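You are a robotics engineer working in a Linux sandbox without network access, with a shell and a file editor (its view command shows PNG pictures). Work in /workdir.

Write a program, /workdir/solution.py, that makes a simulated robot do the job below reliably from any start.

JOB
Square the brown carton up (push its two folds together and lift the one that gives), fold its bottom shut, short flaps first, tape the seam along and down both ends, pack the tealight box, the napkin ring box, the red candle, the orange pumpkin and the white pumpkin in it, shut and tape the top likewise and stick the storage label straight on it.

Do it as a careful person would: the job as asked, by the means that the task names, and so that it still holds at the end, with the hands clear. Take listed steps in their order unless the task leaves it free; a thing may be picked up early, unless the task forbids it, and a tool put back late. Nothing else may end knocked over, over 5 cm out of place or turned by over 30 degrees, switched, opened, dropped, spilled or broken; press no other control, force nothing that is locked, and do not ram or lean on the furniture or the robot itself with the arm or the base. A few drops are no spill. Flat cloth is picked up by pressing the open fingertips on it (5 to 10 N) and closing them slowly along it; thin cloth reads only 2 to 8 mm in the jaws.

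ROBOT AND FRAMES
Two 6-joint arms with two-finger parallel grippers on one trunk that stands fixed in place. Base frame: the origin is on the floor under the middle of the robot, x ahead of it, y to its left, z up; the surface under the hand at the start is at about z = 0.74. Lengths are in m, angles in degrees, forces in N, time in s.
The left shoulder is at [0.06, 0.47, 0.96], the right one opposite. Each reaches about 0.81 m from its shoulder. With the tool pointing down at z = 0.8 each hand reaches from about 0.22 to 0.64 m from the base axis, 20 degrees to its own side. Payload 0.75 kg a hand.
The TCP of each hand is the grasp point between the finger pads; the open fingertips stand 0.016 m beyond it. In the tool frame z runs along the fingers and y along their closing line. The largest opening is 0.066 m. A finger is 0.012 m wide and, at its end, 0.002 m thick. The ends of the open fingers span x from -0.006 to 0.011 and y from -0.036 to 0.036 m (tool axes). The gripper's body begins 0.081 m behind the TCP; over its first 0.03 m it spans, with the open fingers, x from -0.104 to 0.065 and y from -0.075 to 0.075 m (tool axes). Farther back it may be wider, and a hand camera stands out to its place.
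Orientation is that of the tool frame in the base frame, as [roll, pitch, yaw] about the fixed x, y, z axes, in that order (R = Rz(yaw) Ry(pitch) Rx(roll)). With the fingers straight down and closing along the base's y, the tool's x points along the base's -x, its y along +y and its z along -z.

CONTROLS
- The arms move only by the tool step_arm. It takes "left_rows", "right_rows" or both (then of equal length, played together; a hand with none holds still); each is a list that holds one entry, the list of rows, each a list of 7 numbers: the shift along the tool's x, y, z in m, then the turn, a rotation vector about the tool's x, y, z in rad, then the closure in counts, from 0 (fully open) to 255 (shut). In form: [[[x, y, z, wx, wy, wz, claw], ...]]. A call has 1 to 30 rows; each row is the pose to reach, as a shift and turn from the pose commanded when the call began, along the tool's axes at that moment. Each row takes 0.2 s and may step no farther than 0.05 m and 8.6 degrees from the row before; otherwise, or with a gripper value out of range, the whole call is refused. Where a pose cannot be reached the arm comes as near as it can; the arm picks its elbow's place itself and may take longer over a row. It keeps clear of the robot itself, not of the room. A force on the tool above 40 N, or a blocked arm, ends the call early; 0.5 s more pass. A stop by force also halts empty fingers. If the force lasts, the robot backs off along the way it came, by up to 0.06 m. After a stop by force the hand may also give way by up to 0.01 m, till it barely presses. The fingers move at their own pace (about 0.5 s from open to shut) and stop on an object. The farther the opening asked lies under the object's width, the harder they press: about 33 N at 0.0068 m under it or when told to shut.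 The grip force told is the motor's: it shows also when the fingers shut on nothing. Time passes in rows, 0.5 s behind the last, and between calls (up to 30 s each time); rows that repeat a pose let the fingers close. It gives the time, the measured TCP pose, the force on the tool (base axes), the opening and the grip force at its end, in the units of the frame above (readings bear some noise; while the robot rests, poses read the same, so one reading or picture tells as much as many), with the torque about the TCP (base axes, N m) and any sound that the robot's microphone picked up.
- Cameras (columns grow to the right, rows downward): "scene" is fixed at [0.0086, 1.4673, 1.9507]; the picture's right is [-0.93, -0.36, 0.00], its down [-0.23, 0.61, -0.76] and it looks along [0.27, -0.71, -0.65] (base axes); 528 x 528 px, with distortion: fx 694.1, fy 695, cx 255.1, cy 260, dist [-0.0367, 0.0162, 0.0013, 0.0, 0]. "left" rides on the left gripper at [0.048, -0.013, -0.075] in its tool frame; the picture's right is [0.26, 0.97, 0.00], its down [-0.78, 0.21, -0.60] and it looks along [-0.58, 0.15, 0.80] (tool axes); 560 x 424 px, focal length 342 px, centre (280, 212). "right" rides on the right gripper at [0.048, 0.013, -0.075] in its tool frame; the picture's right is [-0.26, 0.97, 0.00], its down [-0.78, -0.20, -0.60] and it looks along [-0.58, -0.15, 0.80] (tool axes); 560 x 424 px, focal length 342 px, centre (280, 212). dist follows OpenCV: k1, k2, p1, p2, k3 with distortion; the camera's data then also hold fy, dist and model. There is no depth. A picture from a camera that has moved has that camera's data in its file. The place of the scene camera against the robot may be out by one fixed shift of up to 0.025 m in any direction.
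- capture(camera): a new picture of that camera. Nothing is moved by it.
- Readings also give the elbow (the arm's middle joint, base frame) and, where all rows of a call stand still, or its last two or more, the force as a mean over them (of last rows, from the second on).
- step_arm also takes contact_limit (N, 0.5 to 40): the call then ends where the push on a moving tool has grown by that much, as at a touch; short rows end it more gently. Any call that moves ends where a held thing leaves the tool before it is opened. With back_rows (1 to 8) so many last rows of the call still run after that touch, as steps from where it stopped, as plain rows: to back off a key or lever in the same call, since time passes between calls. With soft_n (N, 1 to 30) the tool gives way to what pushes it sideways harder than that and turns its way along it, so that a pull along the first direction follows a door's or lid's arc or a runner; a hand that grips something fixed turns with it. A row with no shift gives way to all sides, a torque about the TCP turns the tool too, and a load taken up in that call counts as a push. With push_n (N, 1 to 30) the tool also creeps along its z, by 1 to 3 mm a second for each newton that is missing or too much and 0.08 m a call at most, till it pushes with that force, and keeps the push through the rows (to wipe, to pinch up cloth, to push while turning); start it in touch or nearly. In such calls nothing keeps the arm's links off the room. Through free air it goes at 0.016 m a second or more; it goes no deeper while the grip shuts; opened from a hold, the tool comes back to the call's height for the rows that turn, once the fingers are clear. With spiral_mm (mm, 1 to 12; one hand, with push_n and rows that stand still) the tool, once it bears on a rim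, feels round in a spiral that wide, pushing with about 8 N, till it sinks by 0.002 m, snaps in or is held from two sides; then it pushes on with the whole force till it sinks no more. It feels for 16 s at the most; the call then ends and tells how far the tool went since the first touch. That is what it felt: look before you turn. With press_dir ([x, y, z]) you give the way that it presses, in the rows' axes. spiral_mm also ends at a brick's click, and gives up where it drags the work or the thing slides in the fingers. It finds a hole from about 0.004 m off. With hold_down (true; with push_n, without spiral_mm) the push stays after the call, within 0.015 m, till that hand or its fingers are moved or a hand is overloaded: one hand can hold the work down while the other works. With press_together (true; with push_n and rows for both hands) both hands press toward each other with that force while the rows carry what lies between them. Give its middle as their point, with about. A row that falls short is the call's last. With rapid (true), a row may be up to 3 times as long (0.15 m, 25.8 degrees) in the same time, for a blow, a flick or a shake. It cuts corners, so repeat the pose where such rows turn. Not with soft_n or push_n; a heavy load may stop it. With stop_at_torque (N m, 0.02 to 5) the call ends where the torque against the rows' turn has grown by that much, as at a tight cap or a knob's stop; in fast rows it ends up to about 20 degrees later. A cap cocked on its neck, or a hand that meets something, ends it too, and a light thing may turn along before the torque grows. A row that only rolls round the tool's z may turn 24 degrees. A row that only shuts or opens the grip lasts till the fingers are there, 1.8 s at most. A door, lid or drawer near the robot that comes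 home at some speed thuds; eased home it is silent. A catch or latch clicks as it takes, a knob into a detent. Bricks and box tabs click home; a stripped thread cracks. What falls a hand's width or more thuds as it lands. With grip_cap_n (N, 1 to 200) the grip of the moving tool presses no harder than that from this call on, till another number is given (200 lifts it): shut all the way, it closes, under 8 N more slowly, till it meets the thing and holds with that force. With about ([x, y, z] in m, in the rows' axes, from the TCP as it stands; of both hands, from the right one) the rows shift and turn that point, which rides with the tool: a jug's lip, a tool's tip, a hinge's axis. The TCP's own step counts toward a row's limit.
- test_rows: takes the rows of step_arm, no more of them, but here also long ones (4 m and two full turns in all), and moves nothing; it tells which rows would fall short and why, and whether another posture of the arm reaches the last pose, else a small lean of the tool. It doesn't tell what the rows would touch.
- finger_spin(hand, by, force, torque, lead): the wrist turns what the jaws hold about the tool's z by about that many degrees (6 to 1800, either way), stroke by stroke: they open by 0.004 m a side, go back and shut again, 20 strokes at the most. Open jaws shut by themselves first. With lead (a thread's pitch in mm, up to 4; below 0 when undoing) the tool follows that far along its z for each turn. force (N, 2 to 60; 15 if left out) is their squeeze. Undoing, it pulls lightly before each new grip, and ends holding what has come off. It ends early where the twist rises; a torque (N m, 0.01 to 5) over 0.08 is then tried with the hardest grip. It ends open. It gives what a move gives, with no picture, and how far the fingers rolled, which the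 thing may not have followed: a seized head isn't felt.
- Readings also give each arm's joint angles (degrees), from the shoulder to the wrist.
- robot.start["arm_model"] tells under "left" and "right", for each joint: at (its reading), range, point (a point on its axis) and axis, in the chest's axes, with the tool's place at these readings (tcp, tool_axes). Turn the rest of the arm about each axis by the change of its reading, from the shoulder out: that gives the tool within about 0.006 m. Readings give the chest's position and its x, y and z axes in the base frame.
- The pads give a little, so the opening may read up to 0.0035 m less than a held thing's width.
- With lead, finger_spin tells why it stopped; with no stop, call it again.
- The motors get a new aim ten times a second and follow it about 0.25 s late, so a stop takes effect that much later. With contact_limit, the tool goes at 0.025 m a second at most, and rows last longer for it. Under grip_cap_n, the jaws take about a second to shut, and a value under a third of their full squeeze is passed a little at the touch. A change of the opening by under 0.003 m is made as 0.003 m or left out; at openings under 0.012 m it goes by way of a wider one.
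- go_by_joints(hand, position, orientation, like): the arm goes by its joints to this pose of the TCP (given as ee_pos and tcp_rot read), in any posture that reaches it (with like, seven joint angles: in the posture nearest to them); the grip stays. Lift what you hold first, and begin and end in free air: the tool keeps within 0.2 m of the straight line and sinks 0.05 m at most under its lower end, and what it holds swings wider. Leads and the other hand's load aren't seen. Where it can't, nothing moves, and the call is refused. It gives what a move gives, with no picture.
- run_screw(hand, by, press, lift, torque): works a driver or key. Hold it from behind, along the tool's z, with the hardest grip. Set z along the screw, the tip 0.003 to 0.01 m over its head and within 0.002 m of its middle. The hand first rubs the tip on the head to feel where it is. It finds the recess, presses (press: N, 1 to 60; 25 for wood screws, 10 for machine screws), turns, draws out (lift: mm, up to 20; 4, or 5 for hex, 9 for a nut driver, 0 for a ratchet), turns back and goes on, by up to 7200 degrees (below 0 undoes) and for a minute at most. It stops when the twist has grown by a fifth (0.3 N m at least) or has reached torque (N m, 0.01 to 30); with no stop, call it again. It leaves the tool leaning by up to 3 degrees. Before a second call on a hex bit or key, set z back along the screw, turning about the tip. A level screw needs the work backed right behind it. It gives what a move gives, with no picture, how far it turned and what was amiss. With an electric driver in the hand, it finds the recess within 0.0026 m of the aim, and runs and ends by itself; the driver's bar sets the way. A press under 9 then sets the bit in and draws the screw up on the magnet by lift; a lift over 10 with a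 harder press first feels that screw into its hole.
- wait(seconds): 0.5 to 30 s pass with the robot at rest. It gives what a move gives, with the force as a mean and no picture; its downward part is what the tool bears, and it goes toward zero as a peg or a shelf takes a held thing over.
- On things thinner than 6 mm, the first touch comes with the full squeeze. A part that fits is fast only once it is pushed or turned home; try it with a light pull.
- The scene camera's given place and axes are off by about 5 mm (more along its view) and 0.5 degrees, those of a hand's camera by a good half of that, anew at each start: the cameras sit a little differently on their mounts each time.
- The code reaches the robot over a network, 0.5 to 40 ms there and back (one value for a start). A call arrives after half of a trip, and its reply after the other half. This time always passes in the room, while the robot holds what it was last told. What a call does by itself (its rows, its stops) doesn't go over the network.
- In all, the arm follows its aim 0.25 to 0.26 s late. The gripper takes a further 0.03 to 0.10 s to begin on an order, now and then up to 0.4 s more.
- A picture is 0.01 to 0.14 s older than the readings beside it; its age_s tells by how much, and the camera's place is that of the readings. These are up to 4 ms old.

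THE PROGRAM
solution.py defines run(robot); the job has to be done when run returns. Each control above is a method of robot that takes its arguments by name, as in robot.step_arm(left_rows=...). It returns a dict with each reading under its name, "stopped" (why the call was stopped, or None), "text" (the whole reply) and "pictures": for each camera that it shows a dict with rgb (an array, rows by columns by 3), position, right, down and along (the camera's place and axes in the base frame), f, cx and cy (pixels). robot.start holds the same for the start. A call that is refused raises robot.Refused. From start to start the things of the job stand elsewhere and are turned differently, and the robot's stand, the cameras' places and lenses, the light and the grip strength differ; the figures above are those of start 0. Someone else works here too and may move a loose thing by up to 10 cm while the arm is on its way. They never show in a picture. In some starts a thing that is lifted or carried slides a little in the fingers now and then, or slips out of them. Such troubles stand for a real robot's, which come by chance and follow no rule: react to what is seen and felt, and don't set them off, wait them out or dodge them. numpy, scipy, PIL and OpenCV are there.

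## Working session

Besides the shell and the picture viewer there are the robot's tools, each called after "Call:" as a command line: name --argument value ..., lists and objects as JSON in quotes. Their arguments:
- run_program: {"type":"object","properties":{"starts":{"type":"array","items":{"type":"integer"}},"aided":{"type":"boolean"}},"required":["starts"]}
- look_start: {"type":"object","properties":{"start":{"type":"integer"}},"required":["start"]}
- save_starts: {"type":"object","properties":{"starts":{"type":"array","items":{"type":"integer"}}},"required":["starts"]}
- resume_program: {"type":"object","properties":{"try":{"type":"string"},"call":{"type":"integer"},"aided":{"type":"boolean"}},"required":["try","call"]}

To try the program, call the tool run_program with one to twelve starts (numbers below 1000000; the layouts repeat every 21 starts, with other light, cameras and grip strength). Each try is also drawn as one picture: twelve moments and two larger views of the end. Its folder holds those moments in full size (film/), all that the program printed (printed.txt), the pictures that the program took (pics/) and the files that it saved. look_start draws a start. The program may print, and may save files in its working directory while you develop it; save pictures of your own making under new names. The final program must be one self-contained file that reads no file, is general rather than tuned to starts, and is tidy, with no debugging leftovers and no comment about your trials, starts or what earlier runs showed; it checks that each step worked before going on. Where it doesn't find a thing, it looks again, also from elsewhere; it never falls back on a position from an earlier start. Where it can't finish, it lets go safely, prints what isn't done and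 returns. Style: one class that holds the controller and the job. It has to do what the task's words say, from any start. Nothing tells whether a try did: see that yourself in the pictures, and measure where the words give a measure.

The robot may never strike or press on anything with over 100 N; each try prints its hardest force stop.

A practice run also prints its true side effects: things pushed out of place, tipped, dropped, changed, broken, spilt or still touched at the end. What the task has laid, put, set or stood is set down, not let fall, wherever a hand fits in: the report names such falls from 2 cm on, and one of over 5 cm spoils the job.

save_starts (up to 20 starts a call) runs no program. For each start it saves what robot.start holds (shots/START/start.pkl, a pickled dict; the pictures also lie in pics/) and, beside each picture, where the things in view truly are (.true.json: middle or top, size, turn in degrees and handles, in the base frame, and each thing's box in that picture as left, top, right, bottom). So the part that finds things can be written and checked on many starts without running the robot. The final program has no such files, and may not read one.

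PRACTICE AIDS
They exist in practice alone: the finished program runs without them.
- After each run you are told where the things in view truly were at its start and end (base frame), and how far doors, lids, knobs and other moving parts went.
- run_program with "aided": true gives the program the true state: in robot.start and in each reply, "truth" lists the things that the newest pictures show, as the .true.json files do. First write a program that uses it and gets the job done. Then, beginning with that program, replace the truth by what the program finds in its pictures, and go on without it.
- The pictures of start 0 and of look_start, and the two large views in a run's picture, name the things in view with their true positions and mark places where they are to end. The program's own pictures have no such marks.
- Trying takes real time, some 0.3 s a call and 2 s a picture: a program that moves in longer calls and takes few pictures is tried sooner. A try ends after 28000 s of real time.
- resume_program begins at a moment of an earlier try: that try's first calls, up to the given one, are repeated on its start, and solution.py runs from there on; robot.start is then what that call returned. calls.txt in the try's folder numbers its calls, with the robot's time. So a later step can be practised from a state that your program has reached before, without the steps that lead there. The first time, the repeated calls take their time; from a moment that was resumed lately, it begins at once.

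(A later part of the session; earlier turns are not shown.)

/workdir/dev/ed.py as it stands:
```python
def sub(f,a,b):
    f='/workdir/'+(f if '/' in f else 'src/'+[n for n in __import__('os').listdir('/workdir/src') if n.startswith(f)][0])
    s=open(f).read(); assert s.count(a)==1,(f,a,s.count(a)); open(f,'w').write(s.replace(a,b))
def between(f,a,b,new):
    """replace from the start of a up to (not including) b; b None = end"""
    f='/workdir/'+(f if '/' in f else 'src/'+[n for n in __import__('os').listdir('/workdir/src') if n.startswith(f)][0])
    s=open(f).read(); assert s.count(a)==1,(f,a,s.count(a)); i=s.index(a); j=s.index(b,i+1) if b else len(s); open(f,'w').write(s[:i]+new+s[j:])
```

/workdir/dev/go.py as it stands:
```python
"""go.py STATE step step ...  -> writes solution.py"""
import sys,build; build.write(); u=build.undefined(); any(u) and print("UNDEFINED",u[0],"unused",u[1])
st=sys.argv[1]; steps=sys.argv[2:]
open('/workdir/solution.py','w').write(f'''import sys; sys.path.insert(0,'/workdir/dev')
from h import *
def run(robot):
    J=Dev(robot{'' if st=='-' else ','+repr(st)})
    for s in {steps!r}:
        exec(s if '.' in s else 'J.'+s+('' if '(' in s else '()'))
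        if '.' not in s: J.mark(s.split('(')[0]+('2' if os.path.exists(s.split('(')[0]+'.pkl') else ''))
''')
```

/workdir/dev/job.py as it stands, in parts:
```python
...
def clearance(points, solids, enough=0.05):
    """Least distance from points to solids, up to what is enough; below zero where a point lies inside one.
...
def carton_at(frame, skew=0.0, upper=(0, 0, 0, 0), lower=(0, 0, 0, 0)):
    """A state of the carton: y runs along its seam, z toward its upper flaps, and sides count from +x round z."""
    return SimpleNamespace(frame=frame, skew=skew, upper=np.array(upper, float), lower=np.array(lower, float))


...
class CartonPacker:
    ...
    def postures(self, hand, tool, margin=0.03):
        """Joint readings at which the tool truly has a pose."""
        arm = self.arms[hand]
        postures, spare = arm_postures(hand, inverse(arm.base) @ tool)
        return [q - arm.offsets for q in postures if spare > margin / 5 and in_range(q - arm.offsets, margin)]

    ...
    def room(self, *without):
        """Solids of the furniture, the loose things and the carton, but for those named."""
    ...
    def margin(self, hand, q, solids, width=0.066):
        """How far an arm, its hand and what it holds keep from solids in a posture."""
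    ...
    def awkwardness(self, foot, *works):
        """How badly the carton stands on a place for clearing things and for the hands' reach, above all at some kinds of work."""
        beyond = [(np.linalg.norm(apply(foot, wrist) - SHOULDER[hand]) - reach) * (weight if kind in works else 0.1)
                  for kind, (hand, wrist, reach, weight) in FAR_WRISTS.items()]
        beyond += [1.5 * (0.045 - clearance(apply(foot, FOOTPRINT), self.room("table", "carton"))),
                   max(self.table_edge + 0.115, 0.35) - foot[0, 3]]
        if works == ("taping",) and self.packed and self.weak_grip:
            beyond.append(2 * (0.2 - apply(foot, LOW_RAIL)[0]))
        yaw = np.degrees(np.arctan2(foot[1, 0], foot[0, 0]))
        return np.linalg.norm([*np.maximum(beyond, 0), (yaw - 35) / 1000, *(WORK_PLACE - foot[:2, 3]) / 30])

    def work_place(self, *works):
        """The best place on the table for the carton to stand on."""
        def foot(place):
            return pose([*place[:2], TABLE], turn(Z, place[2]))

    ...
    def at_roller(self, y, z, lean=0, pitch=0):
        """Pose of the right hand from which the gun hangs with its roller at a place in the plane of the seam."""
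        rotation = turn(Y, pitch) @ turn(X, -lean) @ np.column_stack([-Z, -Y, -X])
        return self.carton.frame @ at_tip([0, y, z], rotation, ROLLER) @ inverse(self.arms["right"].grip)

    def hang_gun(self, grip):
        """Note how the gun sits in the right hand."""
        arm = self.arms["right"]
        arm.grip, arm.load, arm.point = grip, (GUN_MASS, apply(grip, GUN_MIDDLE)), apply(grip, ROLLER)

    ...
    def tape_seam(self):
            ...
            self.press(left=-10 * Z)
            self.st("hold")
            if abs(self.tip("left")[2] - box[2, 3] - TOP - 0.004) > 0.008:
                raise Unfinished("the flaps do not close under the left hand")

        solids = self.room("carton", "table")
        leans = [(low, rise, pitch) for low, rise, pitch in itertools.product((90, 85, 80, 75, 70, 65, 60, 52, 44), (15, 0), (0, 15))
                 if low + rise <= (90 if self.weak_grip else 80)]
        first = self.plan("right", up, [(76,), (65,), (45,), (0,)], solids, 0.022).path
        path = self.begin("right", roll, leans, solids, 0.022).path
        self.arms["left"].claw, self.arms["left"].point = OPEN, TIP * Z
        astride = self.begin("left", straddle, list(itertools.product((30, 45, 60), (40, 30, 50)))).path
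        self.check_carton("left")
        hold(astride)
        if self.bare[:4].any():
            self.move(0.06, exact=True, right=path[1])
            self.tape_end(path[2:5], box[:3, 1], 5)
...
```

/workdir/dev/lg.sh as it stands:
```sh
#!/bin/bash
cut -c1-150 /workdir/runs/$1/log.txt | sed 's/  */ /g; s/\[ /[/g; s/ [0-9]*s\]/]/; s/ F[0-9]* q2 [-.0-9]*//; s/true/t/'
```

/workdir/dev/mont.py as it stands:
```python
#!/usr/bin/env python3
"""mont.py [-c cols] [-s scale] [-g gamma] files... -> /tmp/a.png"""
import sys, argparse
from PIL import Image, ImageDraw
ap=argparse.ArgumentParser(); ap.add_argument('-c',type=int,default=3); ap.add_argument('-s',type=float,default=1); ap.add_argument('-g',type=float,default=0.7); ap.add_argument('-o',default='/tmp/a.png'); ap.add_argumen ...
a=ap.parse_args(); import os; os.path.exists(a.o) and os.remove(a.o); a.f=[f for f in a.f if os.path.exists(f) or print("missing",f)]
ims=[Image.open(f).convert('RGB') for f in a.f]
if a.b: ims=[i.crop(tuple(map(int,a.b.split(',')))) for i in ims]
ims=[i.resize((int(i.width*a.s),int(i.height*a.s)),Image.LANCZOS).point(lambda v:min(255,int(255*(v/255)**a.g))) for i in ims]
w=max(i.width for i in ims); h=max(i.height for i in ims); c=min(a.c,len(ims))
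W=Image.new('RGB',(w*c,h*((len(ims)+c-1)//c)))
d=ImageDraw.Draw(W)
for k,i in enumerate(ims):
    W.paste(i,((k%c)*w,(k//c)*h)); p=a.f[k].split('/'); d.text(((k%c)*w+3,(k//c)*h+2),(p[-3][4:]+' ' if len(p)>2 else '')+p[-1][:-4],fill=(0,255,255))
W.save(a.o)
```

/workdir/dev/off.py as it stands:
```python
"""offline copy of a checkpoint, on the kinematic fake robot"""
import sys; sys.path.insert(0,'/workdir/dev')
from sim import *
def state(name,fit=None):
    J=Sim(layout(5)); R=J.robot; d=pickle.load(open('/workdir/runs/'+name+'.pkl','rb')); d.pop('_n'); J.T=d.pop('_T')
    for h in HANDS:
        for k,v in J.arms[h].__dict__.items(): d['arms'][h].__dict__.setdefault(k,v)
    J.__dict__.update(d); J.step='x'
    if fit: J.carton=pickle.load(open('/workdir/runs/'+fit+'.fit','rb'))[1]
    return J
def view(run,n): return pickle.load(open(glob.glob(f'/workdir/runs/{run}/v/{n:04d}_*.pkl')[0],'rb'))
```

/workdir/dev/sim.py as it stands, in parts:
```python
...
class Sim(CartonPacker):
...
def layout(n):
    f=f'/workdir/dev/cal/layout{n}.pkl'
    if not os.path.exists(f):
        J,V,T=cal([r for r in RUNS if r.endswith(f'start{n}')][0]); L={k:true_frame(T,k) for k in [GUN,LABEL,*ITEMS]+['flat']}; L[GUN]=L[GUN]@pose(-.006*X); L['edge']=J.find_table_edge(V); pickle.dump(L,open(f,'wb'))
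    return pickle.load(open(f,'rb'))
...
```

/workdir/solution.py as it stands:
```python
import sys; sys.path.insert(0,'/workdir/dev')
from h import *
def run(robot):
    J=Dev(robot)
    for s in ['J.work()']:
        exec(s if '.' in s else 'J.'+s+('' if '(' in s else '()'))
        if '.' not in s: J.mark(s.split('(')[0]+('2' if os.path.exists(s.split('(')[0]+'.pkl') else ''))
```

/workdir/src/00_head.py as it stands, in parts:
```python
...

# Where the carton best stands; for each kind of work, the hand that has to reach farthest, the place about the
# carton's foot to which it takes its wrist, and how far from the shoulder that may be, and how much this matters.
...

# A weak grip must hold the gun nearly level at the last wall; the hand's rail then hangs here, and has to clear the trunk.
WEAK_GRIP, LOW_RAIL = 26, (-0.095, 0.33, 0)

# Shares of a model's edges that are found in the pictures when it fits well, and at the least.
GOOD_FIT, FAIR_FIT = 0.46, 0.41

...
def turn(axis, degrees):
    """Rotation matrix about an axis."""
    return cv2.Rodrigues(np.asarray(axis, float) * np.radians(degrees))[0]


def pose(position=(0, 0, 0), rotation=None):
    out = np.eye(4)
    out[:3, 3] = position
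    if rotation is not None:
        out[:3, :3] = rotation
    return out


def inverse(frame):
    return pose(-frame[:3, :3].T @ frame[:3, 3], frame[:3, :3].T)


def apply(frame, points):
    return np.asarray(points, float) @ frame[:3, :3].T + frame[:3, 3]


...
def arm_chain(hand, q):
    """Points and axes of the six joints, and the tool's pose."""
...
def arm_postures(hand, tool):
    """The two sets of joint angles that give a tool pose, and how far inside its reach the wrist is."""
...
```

```bash
cd /workdir/dev; cat > x_t.py <<'E'
from off import *
beside=END+ROLLER_RADIUS
for n in (1,4,6,10,19):
  J=Sim(layout(n)); J.say=lambda *a:0
  for k in ITEMS: J.things.pop(k)
  J.things.pop(GUN); a=J.arms['right']; a.holds=GUN; J.hang_gun(inverse(GUN_GRIP)); S=J.room('carton','table')
  print(n,'label',J.things[LABEL][:3,3],np.degrees(np.arctan2(J.things[LABEL][1,0],J.things[LABEL][0,0])))
  for P in ((.38,-.035,38),(.455,-.075,32),(.43,-.1,27),(.41,-.125,22)):
    J.carton=carton_at(pose([*P[:2],TABLE+TOP],turn(Z,P[2]))); row=[]
    for lean in (76,65,55,45,35):
        T=J.at_roller(-beside-.04,.06,-min(lean,64)); T2=J.at_roller(-beside,.033,-lean)
        row.append('%d:'%lean+'/'.join('%d q5 %d'%(J.margin('right',q,S,.022)*1e3,np.degrees(q[4])) for t in (T,T2) for q in J.postures('right',t)[:1]))
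    print('  ',P,*row,sep=' | ')
E
python x_t.py
```

```text
1 label [ 0.6712 -0.3427  0.8159] -0.1340038552472939
   | (0.38, -0.035, 38) | 76:17 q5 66/24 q5 74 | 65:17 q5 66/47 q5 70 | 55:25 q5 63/50 q5 67 | 45:42 q5 60/50 q5 64 | 35:50 q5 57/50 q5 61
   | (0.455, -0.075, 32) | 76:-8 q5 62/0 q5 69 | 65:-8 q5 62/-1 q5 66 | 55:0 q5 60/1 q5 64 | 45:17 q5 57/5 q5 61 | 35:38 q5 54/21 q5 58
   | (0.43, -0.1, 27) | 76:14 q5 69/26 q5 78 | 65:14 q5 69/22 q5 74 | 55:15 q5 66/24 q5 71 | 45:30 q5 62/31 q5 67 | 35:48 q5 59/42 q5 63
   | (0.41, -0.125, 22) | 76:50 q5 75/50 q5 85 | 65:50 q5 75/50 q5 81 | 55:50 q5 72/50 q5 77 | 45:50 q5 67/50 q5 73 | 35:50 q5 63/50 q5 68
4 label [ 0.646 -0.39   0.815] -1.0
   | (0.38, -0.035, 38) | 76:35 q5 66/28 q5 74 | 65:35 q5 66/50 q5 70 | 55:44 q5 63/50 q5 67 | 45:50 q5 60/50 q5 64 | 35:50 q5 57/50 q5 61
   | (0.455, -0.075, 32) | 76:-7 q5 62/0 q5 69 | 65:-7 q5 62/1 q5 66 | 55:1 q5 60/5 q5 64 | 45:20 q5 57/18 q5 61 | 35:41 q5 54/35 q5 58
   | (0.43, -0.1, 27) | 76:2 q5 69/6 q5 78 | 65:2 q5 69/1 q5 74 | 55:1 q5 66/1 q5 71 | 45:19 q5 62/10 q5 67 | 35:39 q5 59/29 q5 63
   | (0.41, -0.125, 22) | 76:29 q5 75/43 q5 85 | 65:29 q5 75/40 q5 81 | 55:34 q5 72/42 q5 77 | 45:44 q5 67/48 q5 73 | 35:50 q5 63/50 q5 68
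6 label [ 0.6732 -0.3404  0.8149] 0.00994786025625803
   | (0.38, -0.035, 38) | 76:15 q5 66/25 q5 74 | 65:15 q5 66/46 q5 70 | 55:25 q5 63/49 q5 67 | 45:42 q5 60/50 q5 64 | 35:50 q5 57/50 q5 61
   | (0.455, -0.075, 32) | 76:-7 q5 62/2 q5 69 | 65:-7 q5 62/0 q5 66 | 55:1 q5 60/2 q5 64 | 45:18 q5 57/2 q5 61 | 35:39 q5 54/20 q5 58
   | (0.43, -0.1, 27) | 76:17 q5 69/27 q5 78 | 65:17 q5 69/24 q5 74 | 55:18 q5 66/26 q5 71 | 45:32 q5 62/33 q5 67 | 35:50 q5 59/44 q5 63
   | (0.41, -0.125, 22) | 76:50 q5 75/50 q5 85 | 65:50 q5 75/50 q5 81 | 55:50 q5 72/50 q5 77 | 45:50 q5 67/50 q5 73 | 35:50 q5 63/50 q5 68
10 label [ 0.7062 -0.3487  0.8136] 26.694445246544902
   | (0.38, -0.035, 38) | 76:42 q5 66/35 q5 74 | 65:42 q5 66/50 q5 70 | 55:50 q5 63/50 q5 67 | 45:50 q5 60/50 q5 64 | 35:50 q5 57/50 q5 61
   | (0.455, -0.075, 32) | 76:4 q5 62/15 q5 69 | 65:4 q5 62/13 q5 66 | 55:8 q5 60/15 q5 64 | 45:26 q5 57/20 q5 61 | 35:44 q5 54/36 q5 58
   | (0.43, -0.1, 27) | 76:50 q5 69/50 q5 78 | 65:50 q5 69/50 q5 74 | 55:50 q5 66/50 q5 71 | 45:50 q5 62/50 q5 67 | 35:50 q5 59/50 q5 63
   | (0.41, -0.125, 22) | 76:50 q5 75/50 q5 85 | 65:50 q5 75/50 q5 81 | 55:50 q5 72/50 q5 77 | 45:50 q5 67/50 q5 73 | 35:50 q5 63/50 q5 68
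19 label [ 0.6685 -0.3603  0.8149] -20.565706700953708
   | (0.38, -0.035, 38) | 76:24 q5 66/27 q5 74 | 65:24 q5 66/50 q5 70 | 55:33 q5 63/50 q5 67 | 45:49 q5 60/50 q5 64 | 35:50 q5 57/50 q5 61
   | (0.455, -0.075, 32) | 76:-7 q5 62/1 q5 69 | 65:-7 q5 62/0 q5 66 | 55:1 q5 60/2 q5 64 | 45:18 q5 57/7 q5 61 | 35:39 q5 54/24 q5 58
   | (0.43, -0.1, 27) | 76:10 q5 69/18 q5 78 | 65:10 q5 69/13 q5 74 | 55:9 q5 66/16 q5 71 | 45:25 q5 62/27 q5 67 | 35:45 q5 59/42 q5 63
   | (0.41, -0.125, 22) | 76:50 q5 75/50 q5 85 | 65:50 q5 75/50 q5 81 | 55:50 q5 72/50 q5 77 | 45:50 q5 67/50 q5 73 | 35:50 q5 63/50 q5 68
```

```bash
cd /workdir/dev; python - <<'E'
from ed import *
between('00','''# A weak grip must hold''','''
# Shares of''','''# A weak grip must hold the gun nearly level at the ends of the packed carton. The roll then hangs low beside the first
# end, where it has to clear the label, and the hand's rail beside the last, where it has to clear the trunk.
WEAK_GRIP, LOW_ROLL, LOW_RAIL = 26, (0, -0.29, 0.06), (-0.095, 0.33, 0.06)
''')
sub('40','''            beyond.append(2 * (0.2 - apply(foot, LOW_RAIL)[0]))
''','''            beyond += [0.6 * (0.21 - apply(foot, LOW_RAIL)[0]),
                       0.08 - clearance(apply(foot, [LOW_ROLL]), self.room("table", "carton", GUN), 0.08)]
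''')
sub('50','[(76,), (65,), (45,), (0,)]','[(76,), (65,), (55,), (45,), (35,), (0,)]')
E
python go.py - 'J.work()'; cat > x_t.py <<'E'
from off import *
for n in [*range(14),*range(15,21)]:
    L=layout(n); J=Sim(L); J.say=lambda *a:0
    P=J.work_place(*FAR_WRISTS)
    for k in ITEMS: J.things.pop(k)
    J.packed[ITEMS[0]]=pose(); J.weak_grip=True
    Q=J.work_place('taping'); D=inverse(P)@Q
    f=lambda P:'(%.3f %.3f %d)'%(P[0,3],P[1,3],round(np.degrees(np.arctan2(P[1,0],P[0,0]))))
    print(n,'tape',f(Q),'rel',f(D),'rail %.3f'%apply(Q,LOW_RAIL)[0],'roll %.3f'%clearance(apply(Q,[LOW_ROLL]),J.room('table','carton',GUN),.1),'clr %.3f'%clearance(apply(Q,FOOTPRINT),J.room('table','carton')),'awk %.3f %.3f'%(J.awkwardness(P,'taping'),J.awkwardness(Q,'taping')))
E
python x_t.py
```

```text
0 tape (0.415 -0.040 34) rel (0.017 -0.026 -4) rail 0.152 roll 0.069 clr 0.034 awk 0.062 0.045
1 tape (0.420 -0.115 24) rel (-0.018 -0.088 -14) rail 0.199 roll 0.078 clr 0.046 awk 0.066 0.016
2 tape (0.465 -0.070 33) rel (0.025 -0.075 -4) rail 0.206 roll 0.095 clr 0.050 awk 0.062 0.010
3 tape (0.465 -0.070 33) rel (0.045 -0.080 -5) rail 0.206 roll 0.100 clr 0.050 awk 0.065 0.010
4 tape (0.490 -0.030 40) rel (0.105 -0.069 2) rail 0.205 roll 0.077 clr 0.050 awk 0.074 0.015
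5 tape (0.475 -0.060 35) rel (0.059 -0.078 -3) rail 0.208 roll 0.081 clr 0.050 awk 0.065 0.011
6 tape (0.420 -0.115 24) rel (-0.018 -0.088 -14) rail 0.199 roll 0.080 clr 0.046 awk 0.066 0.016
7 tape (0.465 -0.070 33) rel (0.045 -0.080 -5) rail 0.206 roll 0.080 clr 0.050 awk 0.065 0.010
8 tape (0.465 -0.070 33) rel (0.069 -0.075 -3) rail 0.206 roll 0.100 clr 0.050 awk 0.070 0.010
9 tape (0.465 -0.070 33) rel (0.045 -0.080 -5) rail 0.206 roll 0.080 clr 0.050 awk 0.065 0.010
10 tape (0.440 -0.115 26) rel (0.013 -0.105 -12) rail 0.210 roll 0.080 clr 0.050 awk 0.074 0.014
11 tape (0.420 -0.130 22) rel (-0.023 -0.103 -16) rail 0.208 roll 0.080 clr 0.046 awk 0.070 0.017
12 tape (0.430 -0.110 25) rel (-0.007 -0.090 -13) rail 0.204 roll 0.078 clr 0.050 awk 0.065 0.015
13 tape (0.495 -0.020 42) rel (0.115 -0.064 4) rail 0.204 roll 0.076 clr 0.050 awk 0.074 0.018
15 tape (0.430 -0.115 25) rel (-0.017 -0.095 -13) rail 0.204 roll 0.077 clr 0.046 awk 0.063 0.015
16 tape (0.460 -0.075 32) rel (0.026 -0.148 -11) rail 0.205 roll 0.084 clr -0.023 awk 0.111 0.103
17 tape (0.425 -0.125 23) rel (-0.016 -0.102 -15) rail 0.209 roll 0.082 clr 0.050 awk 0.071 0.016
18 tape (0.495 -0.020 42) rel (0.120 -0.056 6) rail 0.204 roll 0.077 clr 0.050 awk 0.070 0.017
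19 tape (0.405 -0.090 26) rel (-0.010 -0.062 -12) rail 0.175 roll 0.076 clr 0.041 awk 0.068 0.029
20 tape (0.410 -0.075 28) rel (0.003 -0.053 -10) rail 0.171 roll 0.073 clr 0.037 awk 0.069 0.034
```

```bash
cd /workdir/dev; python - <<'E'
from ed import *
sub('40','''        beyond += [1.5 * (0.045 - clearance(apply(foot, FOOTPRINT), self.room("table", "carton"))),
                   max(self.table_edge + 0.115, 0.35) - foot[0, 3]]
''','''        free = clearance(apply(foot, FOOTPRINT), self.room("table", "carton"))
        beyond += [1.5 * (0.045 - free), 0.1 * (free < 0.003), max(self.table_edge + 0.115, 0.35) - foot[0, 3]]
''')
E
python go.py - 'J.work()'; time GRIP=21 STEPS='topped;seal;lay_label;smooth_label' python sim.py 0 1 4 5 11 13 16 17 18 19
```

```text
0 ok t=243 calls=135 cpu=19 {'pft': '38,-3,38', 'g': ' t17', 'lift': 3, 'up': ' 76:32', 'roll': ' 65,15,15:19', 'tuck': ' 61', 'lay': 2, 'twist': 0.41}
1 ok t=269 calls=146 cpu=15 {'pft': '38,-3,38', 'g': ' t49', 'up': ' 76:46', 'roll': ' 80,0,15:17', 'tuck': ' 62', 'twist': 0.41}
4 ok t=291 calls=160 cpu=17 {'pft': '36,-4,38', 'g': ' t59 f115', 'up': ' 35:50', 'roll': ' 85,0,15:21', 'tuck': ' 63', 'twist': 0.41, 'arms_lay_label': 2}
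5 ok t=300 calls=161 cpu=24 {'pft': '38,-3,38', 'g': ' t54 f66', 'twist': 0.43, 'up': ' 45:37', 'roll': ' 85,0,15:24', 'tuck': ' 63', 'arms_lay_label': 2}
11 ok t=272 calls=149 cpu=21 {'pft': '38,-4,38', 'g': ' t53 f15', 'twist': 0.42, 'up': ' 76:50', 'roll': ' 85,0,15:23', 'tuck': ' 63'}
13 FAIL seal: the right hand has no reach for its roll @seal:2348 tape_seam:1921 begin:853 t=67 calls=31 cpu=7 {'pft': '36,-4,38', 'g': ' t56', 'twist': 0.42, 'up': ' 35:50'}
16 ok t=265 calls=147 cpu=16 {'pft': '34,2,43', 'take': 2, 'twist': 0.41, 'up': ' 76:23', 'roll': ' 65,15,15:19', 'tuck': ' 68', 'g': ' f31'}
17 ok t=267 calls=148 cpu=17 {'pft': '38,-3,38', 'g': ' t55', 'up': ' 76:50', 'roll': ' 85,0,15:23', 'tuck': ' 63', 'twist': 0.43}
18 FAIL seal: the right hand has no reach for its roll @seal:2348 tape_seam:1921 begin:853 t=70 calls=31 cpu=7 {'pft': '36,-5,36', 'g': ' t52', 'up': ' 35:50'}
19 ok t=266 calls=146 cpu=17 {'pft': '38,-3,38', 'g': ' t39', 'up': ' 76:28', 'roll': ' 70,0,15:25', 'tuck': ' 60', 'twist': 0.42}
real	1m27.491s
user	2m39.335s
sys	0m0.107s
```

```bash
cd /workdir/dev; python - <<'E'
from ed import *
between('00','''# Where the carton best stands''','''
# A weak grip''','''# Where the carton best stands; for each kind of work, the hand that has to reach farthest, the places about the
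# carton's foot to which it takes its wrist, how far from the shoulder these may be, and how much this matters.
WORK_PLACE = np.array([0.38, -0.02])
FAR_WRISTS = {"packing": ("left", [(0, 0.03, 0.3)], 0.572, 2.5), "folding": ("right", [(0.01, -0.35, 0.14)], 0.575, 1),
              "taping": ("right", [(-0.2, 0.29, 0.3), (-0.17, -0.36, 0.17)], 0.545, 1)}
''')
sub('40','''        beyond = [(np.linalg.norm(apply(foot, wrist) - SHOULDER[hand]) - reach) * (weight if kind in works else 0.1)
                  for kind, (hand, wrist, reach, weight) in FAR_WRISTS.items()]
''','''        beyond = [(np.linalg.norm(apply(foot, wrists) - SHOULDER[hand], axis=1).max() - reach) * (weight if kind in works else 0.1)
                  for kind, (hand, wrists, reach, weight) in FAR_WRISTS.items()]
''')
E
python go.py - 'J.work()'; python x_t.py | grep "^4 \|^5 \|^13\|^18\|^2 \|^3 \|^7 "; GRIP=21 Q=1 STEPS='topped;seal' python sim.py -v 13 | cut -c1-200 | tail -12
```

```text
2 tape (0.465 -0.070 33) rel (0.025 -0.075 -4) rail 0.206 roll 0.095 clr 0.050 awk 0.062 0.010
3 tape (0.465 -0.070 33) rel (0.045 -0.080 -5) rail 0.206 roll 0.100 clr 0.050 awk 0.065 0.010
4 tape (0.490 -0.030 40) rel (0.105 -0.069 2) rail 0.205 roll 0.077 clr 0.050 awk 0.074 0.015
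5 tape (0.475 -0.060 35) rel (0.059 -0.078 -3) rail 0.208 roll 0.081 clr 0.050 awk 0.065 0.011
7 tape (0.465 -0.070 33) rel (0.045 -0.080 -5) rail 0.206 roll 0.080 clr 0.050 awk 0.065 0.010
13 tape (0.490 -0.015 42) rel (0.114 -0.057 4) rail 0.199 roll 0.078 clr 0.050 awk 0.074 0.019
18 tape (0.495 -0.020 41) rel (0.120 -0.056 5) rail 0.207 roll 0.073 clr 0.050 awk 0.070 0.019
## topped
work place 0.365 -0.04 38.0 0.003 pft
## seal
work place 0.49 -0.015 42.0 0.019 t
gain taping 0.055
plan left slide ['left', 10] 50 [20  5 95  0 95 20] [60 25 78  0 67  0]
plan right slide ['right', 25] 50 [ 10 -15 105   0  90  10] [45 16 95  0 44  0]
plan right take [60, 0, 0] 16 [ 17 -11 124   0  76 -15] [ 16   7 125   0  48 169]
grasp tape gun 0.023 21.0
plan right lift [68, -30, 0] 20 [ 17  20 124   0  36 170] [  5  21 123  32  46 144]
plan right up [35] 50 [ 42  -9 106  77 -30 -75] [  10   40   85  133   46 -108]
13 FAIL seal: the right hand has no reach for its roll @seal:2348 tape_seam:1921 begin:853 t=66 calls=31 cpu=7 {'pft': '36,-4,38', 'g': ' t55', 'twist': 0.42, 'up': ' 35:50'}
```

```bash
cd /workdir/dev; cat > x_u.py <<'E'
from off import *
beside=END+ROLLER_RADIUS; over=TOP+.022
J=Sim(layout(13)); J.say=lambda *a:0
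for k in ITEMS: J.things.pop(k)
J.things.pop(GUN); a=J.arms['right']; a.holds=GUN; J.hang_gun(inverse(GUN_GRIP)); S=J.room('carton','table')
for P in ((.49,-.015,42),(.365,-.04,38),(.38,-.055,35),(.465,-.07,33)):
    J.carton=carton_at(pose([*P[:2],TABLE+TOP],turn(Z,P[2]))); print(P)
    for s in ((-beside-.04,.06,-35),(-beside,over),(SEAM[1],over),(beside+.015,over,25),(beside+.012,TOP,55,8),(beside+.012,TOP,85,15),(beside,.016,85,15)):
        T=J.at_roller(*s); Q,sp=arm_postures('right',T); print('  ',np.round(s,3),'%.0f'%(sp*1e3),np.degrees(Q[1]).round(),apply(inverse(J.carton.frame),arm_chain('right',Q[1])[0][3]).round(3))
E
python x_u.py
```

```text
(0.49, -0.015, 42)
   [ -0.176   0.06  -35.   ] 121 [ 10.  40.  85. -47. -46.  72.] [-0.212 -0.305  0.183]
   [-0.136  0.08 ] 166 [ 26.  24.  98. -29. -35.  24.] [-0.212 -0.171  0.255]
   [0.114 0.08 ] 164 [ 59.  24.  98.  31. -36. -26.] [-0.212  0.079  0.255]
   [ 0.151  0.08  25.   ] 118 [ 73.  32.  84.  53. -39. -71.] [-0.212  0.193  0.253]
   [ 0.148  0.058 55.     8.   ] 64 [  79.   47.   65.   75.  -38. -120.] [-0.192  0.271  0.215]
   [ 0.148  0.058 85.    15.   ] 37 [  83.   59.   51.   89.  -39. -161.] [-0.192  0.319  0.161]
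   [ 0.136  0.016 85.    15.   ] 43 [  82.   62.   55.   81.  -39. -151.] [-0.192  0.307  0.119]
(0.365, -0.04, 38)
   [ -0.176   0.06  -35.   ] 274 [ 10.  19. 125. -33. -59.  54.] [-0.212 -0.305  0.183]
   [-0.136  0.08 ] 297 [ 34.   3. 130.  -6. -43.   4.] [-0.212 -0.171  0.255]
   [0.114 0.08 ] 222 [ 76.  15. 112.  52. -51. -39.] [-0.212  0.079  0.255]
   [ 0.151  0.08  25.   ] 144 [ 88.  27.  92.  67. -56. -78.] [-0.212  0.193  0.253]
   [ 0.148  0.058 55.     8.   ] 77 [  91.   44.   70.   82.  -53. -121.] [-0.192  0.271  0.215]
   [ 0.148  0.058 85.    15.   ] 41 [  94.   58.   53.   93.  -54. -159.] [-0.192  0.319  0.161]
   [ 0.136  0.016 85.    15.   ] 49 [  94.   60.   58.   88.  -53. -151.] [-0.192  0.307  0.119]
(0.38, -0.055, 35)
   [ -0.176   0.06  -35.   ] 281 [  8.  18. 126. -32. -59.  53.] [-0.212 -0.305  0.183]
   [-0.136  0.08 ] 302 [ 32.   2. 131.  -4. -43.   3.] [-0.212 -0.171  0.255]
   [0.114 0.08 ] 222 [ 74.  15. 113.  53. -52. -40.] [-0.212  0.079  0.255]
   [ 0.151  0.08  25.   ] 143 [ 85.  28.  92.  68. -56. -79.] [-0.212  0.193  0.253]
   [ 0.148  0.058 55.     8.   ] 76 [  89.   44.   69.   83.  -54. -122.] [-0.192  0.271  0.215]
   [ 0.148  0.058 85.    15.   ] 39 [  92.   58.   52.   94.  -54. -160.] [-0.192  0.319  0.161]
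   [ 0.136  0.016 85.    15.   ] 47 [  91.   61.   57.   89.  -54. -152.] [-0.192  0.307  0.119]
(0.465, -0.07, 33)
   [ -0.176   0.06  -35.   ] 211 [  4.  27. 110. -37. -53.  59.] [-0.212 -0.305  0.183]
   [-0.136  0.08 ] 243 [ 24.  11. 118. -14. -40.  11.] [-0.212 -0.171  0.255]
   [0.114 0.08 ] 199 [ 62.  18. 107.  44. -45. -35.] [-0.212  0.079  0.255]
   [ 0.151  0.08  25.   ] 134 [ 75.  29.  89.  62. -49. -76.] [-0.212  0.193  0.253]
   [ 0.148  0.058 55.     8.   ] 71 [  80.   45.   67.   79.  -47. -121.] [-0.192  0.271  0.215]
   [ 0.148  0.058 85.    15.   ] 38 [  83.   59.   52.   92.  -48. -160.] [-0.192  0.319  0.161]
   [ 0.136  0.016 85.    15.   ] 45 [  82.   61.   56.   86.  -47. -152.] [-0.192  0.307  0.119]
```

```bash
cd /workdir/dev; python - <<'E'
from ed import *
sub('00','(-0.17, -0.36, 0.17)','(-0.05, -0.26, 0.2)')
sub('00','to which it takes its wrist, how far from the shoulder these may be, and how much this matters.','to which it takes its wrist or load, how far from the shoulder these may be, and how much this matters.')
E
python go.py 098_start6/fold_long_flaps2 'import job; job.TRIES=1; J.weak_grip=True' 'J.go_on(4)'; python x_t.py | grep "^4 \|^5 \|^13\|^18\|^2 \|^3 \|^7 "
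```

```text
2 tape (0.465 -0.070 33) rel (0.025 -0.075 -4) rail 0.206 roll 0.095 clr 0.050 awk 0.062 0.010
3 tape (0.465 -0.070 33) rel (0.045 -0.080 -5) rail 0.206 roll 0.100 clr 0.050 awk 0.065 0.010
4 tape (0.465 -0.030 37) rel (0.085 -0.054 -1) rail 0.191 roll 0.067 clr 0.050 awk 0.074 0.026
5 tape (0.470 -0.060 35) rel (0.056 -0.075 -3) rail 0.203 roll 0.082 clr 0.050 awk 0.065 0.011
7 tape (0.465 -0.070 33) rel (0.045 -0.080 -5) rail 0.206 roll 0.080 clr 0.050 awk 0.065 0.010
13 tape (0.450 -0.015 39) rel (0.082 -0.033 1) rail 0.168 roll 0.067 clr 0.050 awk 0.074 0.034
18 tape (0.455 -0.015 39) rel (0.090 -0.029 3) rail 0.173 roll 0.067 clr 0.050 awk 0.070 0.034
```

Call:
resume_program --try "098_start6" --call 600 --aided true

```text
start 6: the program ran to its end; ended at 1408 s after 221 calls; force stops 0; side effects: none; picture: runs/100_start6/film.png
truly, at the start (base frame, m): brown carton middle [0.419, 0.028, 0.742], turned -88.0 degrees; tealight box middle [0.494, 0.504, 0.758], turned -179.0 degrees; brown carton inside top [0.369, 0.026, 0.828], turned -88.0 degrees; napkin ring box middle [0.692, 0.147, 0.76], turned -78.0 degrees; red candle middle [0.472, 0.336, 0.761], turned -9.0 degrees; orange pumpkin middle [0.325, 0.465, 0.762], turned -76.0 degrees; white pumpkin middle [0.338, 0.261, 0.762], turned 51.0 degrees; storage label middle [0.675, -0.34, 0.815], turned -90.0 degrees; brown carton front bottom flap middle [0.32, 0.024, 0.742], turned to 0.0 degrees (shut 90.0, open 0.0); brown carton left bottom flap middle [0.322, 0.059, 0.749], turned to 0.0 degrees (shut 90.0, open 0.0); brown carton back bottom flap middle [0.326, -0.146, 0.752], turned to 0.0 degrees (shut 90.0, open 0.0); brown carton left wall middle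 [0.417, 0.063, 0.749], turned to 2.0 degrees (shut 90.0, open 0.0); brown carton right bottom flap middle [0.332, -0.18, 0.745], turned to -0.0 degrees (shut 90.0, open 0.0); brown carton back wall middle [0.425, -0.142, 0.752], turned to 178.0 degrees (shut 90.0, open 0.0); brown carton right wall middle [0.426, -0.177, 0.745], turned to 2.0 degrees (shut 90.0, open 0.0); brown carton left top flap middle [0.512, 0.067, 0.749], turned to 0.0 degrees (shut 90.0, open 0.0)
truly, at the end (base frame, m): brown carton middle [0.495, -0.071, 0.797], turned -63.0 degrees; storage label middle [0.458, -0.093, 0.855], turned 27.0 degrees; red tape gun middle [0.423, -0.36, 0.769], turned 10.0 degrees; brown carton right top flap middle [0.454, -0.185, 0.849], turned to 90.0 degrees (shut 90.0, open 0.0); brown carton back top flap middle [0.382, -0.137, 0.853], turned to 90.2 degrees (shut 90.0, open 0.0); brown carton right wall middle [0.475, -0.222, 0.797], turned to 87.7 degrees (shut 90.0, open 0.0); brown carton back wall middle [0.343, -0.157, 0.797], turned to 92.3 degrees (shut 90.0, open 0.0); brown carton front top flap middle [0.456, -0.091, 0.853], turned to 90.3 degrees (shut 90.0, open 0.0); brown carton left top flap middle [0.384, -0.043, 0.849], turned to 90.0 degrees (shut 90.0, open 0.0)
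truly, parts that move: brown carton front bottom flap turns from 90 (shut) to 0 (open) degrees: 0 at the start, 0 to 90 on the way, 90 at the end; brown carton left bottom flap turns from 90 (shut) to 0 (open) degrees: 0 at the start, 0 to 89.7 on the way, 89.7 at the end; brown carton back bottom flap turns from 90 (shut) to 0 (open) degrees: 0 at the start, 0 to 90 on the way, 90 at the end; brown carton left wall turns from 90 (shut) to 0 (open) degrees: 2 at the start, 2 to 87.8 on the way, 87.7 at the end; brown carton right bottom flap turns from 90 (shut) to 0 (open) degrees: -0 at the start, -0 to 89.7 on the way, 89.7 at the end; brown carton back wall turns from 90 (shut) to 0 (open) degrees: 178 at the start, 92.2 to 178 on the way, 92.3 at the end; brown carton right wall turns from 90 (shut) to 0 (open) degrees: 2 at the start, 2 to 87.8 on the way, 87.7 at the end; brown carton left top flap turns from 90 (shut) to 0 (open) degrees: 0 at the start, 0 to 90 on the way, 90 at the end
resumed 600 1030.7 1030.7
The carton is packed, taped and labelled.
```

```bash
cd /workdir/dev; sh lg.sh 100_start6 | grep -v "see tape\|tape \. \. \. [0-9]" | sed 's/btf.*C(/C(/' | cut -c1-120 | head -90
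```

```text
[600] STEP seal
[600] work place 0.42 -0.115 24.0 0.0163 t
[600] gain taping 0.0478
[600] plan left slide ['left', 10] 50
[601] plan right slide ['right', 10] 50
[606] check ('left', 'right') q0.57 [1. -1. -3.]
[608] bear C(448 19 797 y-52 t90) |l e0,-1,1 F-0.9,1.8,16 w65.9 |r e0,0,0 F-1.6,-1.8,5 w66.1
[610] bear C(448 19 797 y-52 t90) |l e-2,1,-4 F-0.3,0.8,11 w66.1 |r e-1,-1,-4 F-0.5,-0.7,11 w65.9
[611] slide C(448 19 797 y-52 t90) |l e-2,1,-4 F-1.4,2.9,10 w66.1 |r e-1,-2,-4 F-1.8,1.1,12 w66.1
[612] slide C(495 -72 797 y-63 t90) |l e-5,-3,-4 F-0.6,0.4,3 w65.9 |r e2,-9,-4 F-1.2,0.6,3 w66.1
[613] slide C(495 -72 797 y-63 t90) |l e-4,-3,-2 F-0.8,0.3,1 w65.9 |r e0,-4,0 F0.3,-0.2,-4 w65.9
[614] slide C(495 -72 797 y-63 t90) |l e2,-1,2 F-0.1,0.4,6 w66.1 |r e1,-1,0 F0.2,0.0,-5 w66.1
[620] carton q0.63 err [1. -1. 1.] y-0.1 skew 2.2 [54. 90. 54. 89.]
[620] C(495 -72 797 y-63 t90)
[623] plan right take [60, 0, 3] 19
[631] grasp tape gun 0.022 22.4
[631] plan right lift [68, 0, 3] 33
[632] [-1 -336 119] t [-1 -329 120] sw [1 0] w21.8 
[640] gun fit q0.57 [-4. -1. -3.] [2.7 -1. -0.6]
[640] [35 -91 265] t [39 -95 265] sw [2 1] w21.8 
[646] carton q0.59 err [2. -2. 0.] y-0.0 skew 2.1 [54. 89. 54. 90.]
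[646] C(495 -72 797 y-63 t90)
[646] plan right up [76] 30
[646] plan right roll [75, 0, 15] 22
[648] plan left straddle [45, 40] 50
[653] check ('left',) q0.61 [0. -1. -2.]
[656] hold C(495 -72 797 y-63 t90) |l e-1,1,0 F-6.6,10.9,20 w65.9 |r e-1,0,-2 F0.3,0.3,-1 w21.8
[661] 2.0 [1 -134 17] t [9 -135 15] sw [2 1] w21.8 
[662] 2.5 [2 -134 17] t [10 -135 13] sw [2 1] w21.8 rip
[665] 2.0 [3 -135 31] t [9 -136 27] sw [1 1] w21.8 
[666] 2.5 [2 -135 31] t [9 -136 27] sw [1 1] w21.8 rip
[669] 2.0 [2 -136 53] t [7 -136 49] sw [1 1] w21.8 
[670] 2.5 [2 -135 53] t [8 -136 50] sw [2 1] w21.8 rip
[675] set [1 -101 71] t [3 -106 70] sw [0 1] w21.8 
[691] rips [-100. -89. -69. -46. -27. -10.]
[692] plan left bear [0.06, 0.05, 45, 60] 12
[698] hold C(495 -72 797 y-63 t90) |l e0,-2,1 F1.0,-1.1,15 w30.1 |r e1,2,0 F11.8,9.7,-8 w21.8
[718] 0.5 [-1 107 69] t [5 103 69] sw [1 0] w21.8 
[719] 0.2 [0 110 70] t [6 107 70] sw [1 0] w21.8 rip
[719] rips [-10. 8. 33. 50. 76. 90. 110.]
[723] 2.0 [-3 138 41] t [6 137 38] sw [2 -1] w22.0 
[724] 2.5 [-4 136 40] t [5 137 33] sw [2 -2] w22.3 rip
[727] 2.0 [-1 135 17] t [8 138 9] sw [3 -3] w22.3 rip
[730] off C(495 -72 797 y-63 t90)
[731] tuck 81.801 50.747 51.801 20 10.95
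[732] !! step_arm None ['heard: snap']
[733] [-194 -206 419] t [-187 -213 416] sw [2 -3] w22.3 ripsnap
[733] plan right lay [68, 0, 5] 28
[737] [1 -338 -24] t [4 -334 -22] sw [1 0] w21.8 ripsnap
[744] gun back (np.float64(0.006151019457248287), np.float64(0.5154408813654606))
[750] carton q0.47 err [0. -1. -1.] y0.3 skew 2.0 [88. 90. 87. 90.]
[750] C(495 -72 797 y-63 t90)
[756] tape . . . . . . . 56 54 56 62 63 64 62 65 82 89 85
[756] tape 44 50 51 22 18 17 15 13 17 19 19 16 17 19 22 . . .
[757] MARK seal
[757] STEP lay_label
[769] carton q0.46 err [1. -1. -1.] y0.2 skew 2.0 [88. 90. 87. 90.]
[769] C(495 -72 797 y-63 t90)
[769] work place 0.385 -0.04 36.0 0.0017 f
[769] gain folding 0.0111
[772] see label m0.75 q0.84 [-0. -1. 1.] y-0
[772] plan right peel [-12, 40] 5
[774] see label m0.00 q0.85 [-6. 2. 1.] y-1
[778] nip 0.0023
[780] grasp label 0.0002 22.4
[781] plan right lay [-0.044] 40
[785] label white 0.83 q0.71 [3. 1. 0.] tilt 35 y2 fit [3. 1. 0.] [0. 0. 1.7]
[785] plan right lay [-0.044] 40
[785] plan left sweep [43] 50
[788] check ('left',) q0.64 [1. -1. 0.]
[791] label laid q0.00 [7. -44. 15.] tilt 2 y-0
[796] label left q0.00 [2. -44. 1.] tilt 0 y-0
[798] MARK lay_label
[798] STEP smooth_label
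[799] plan left sweep [43] 50
[802] check ('left',) q0.64 [1. -0. 1.]
[817] label white 0.75 q0.85 [3. -44. 1.] tilt 0 y-0 fit [1. -44. 1.] [0. 0. -0.5]
[818] MARK smooth_label
[818] STEP rest
[821] MARK rest
```

```bash
cd /workdir/dev; ls ../runs/100_start6/film | tail -3; ls ../runs/100_start6/v/075*_*t.jpg; python mont.py -c 3 -s 0.7 ../runs/100_start6/v/075[3-6]_left.jpg ../runs/100_start6/v/075[3-6]_right.jpg ../runs/100_start6/v/0817_left.jpg
```

```text
09_1373s.png
10_1373s.png
11_1408s.png
../runs/100_start6/v/0750_fit.jpg
../runs/100_start6/v/0750_right.jpg
../runs/100_start6/v/0753_left.jpg
../runs/100_start6/v/0756_right.jpg
```

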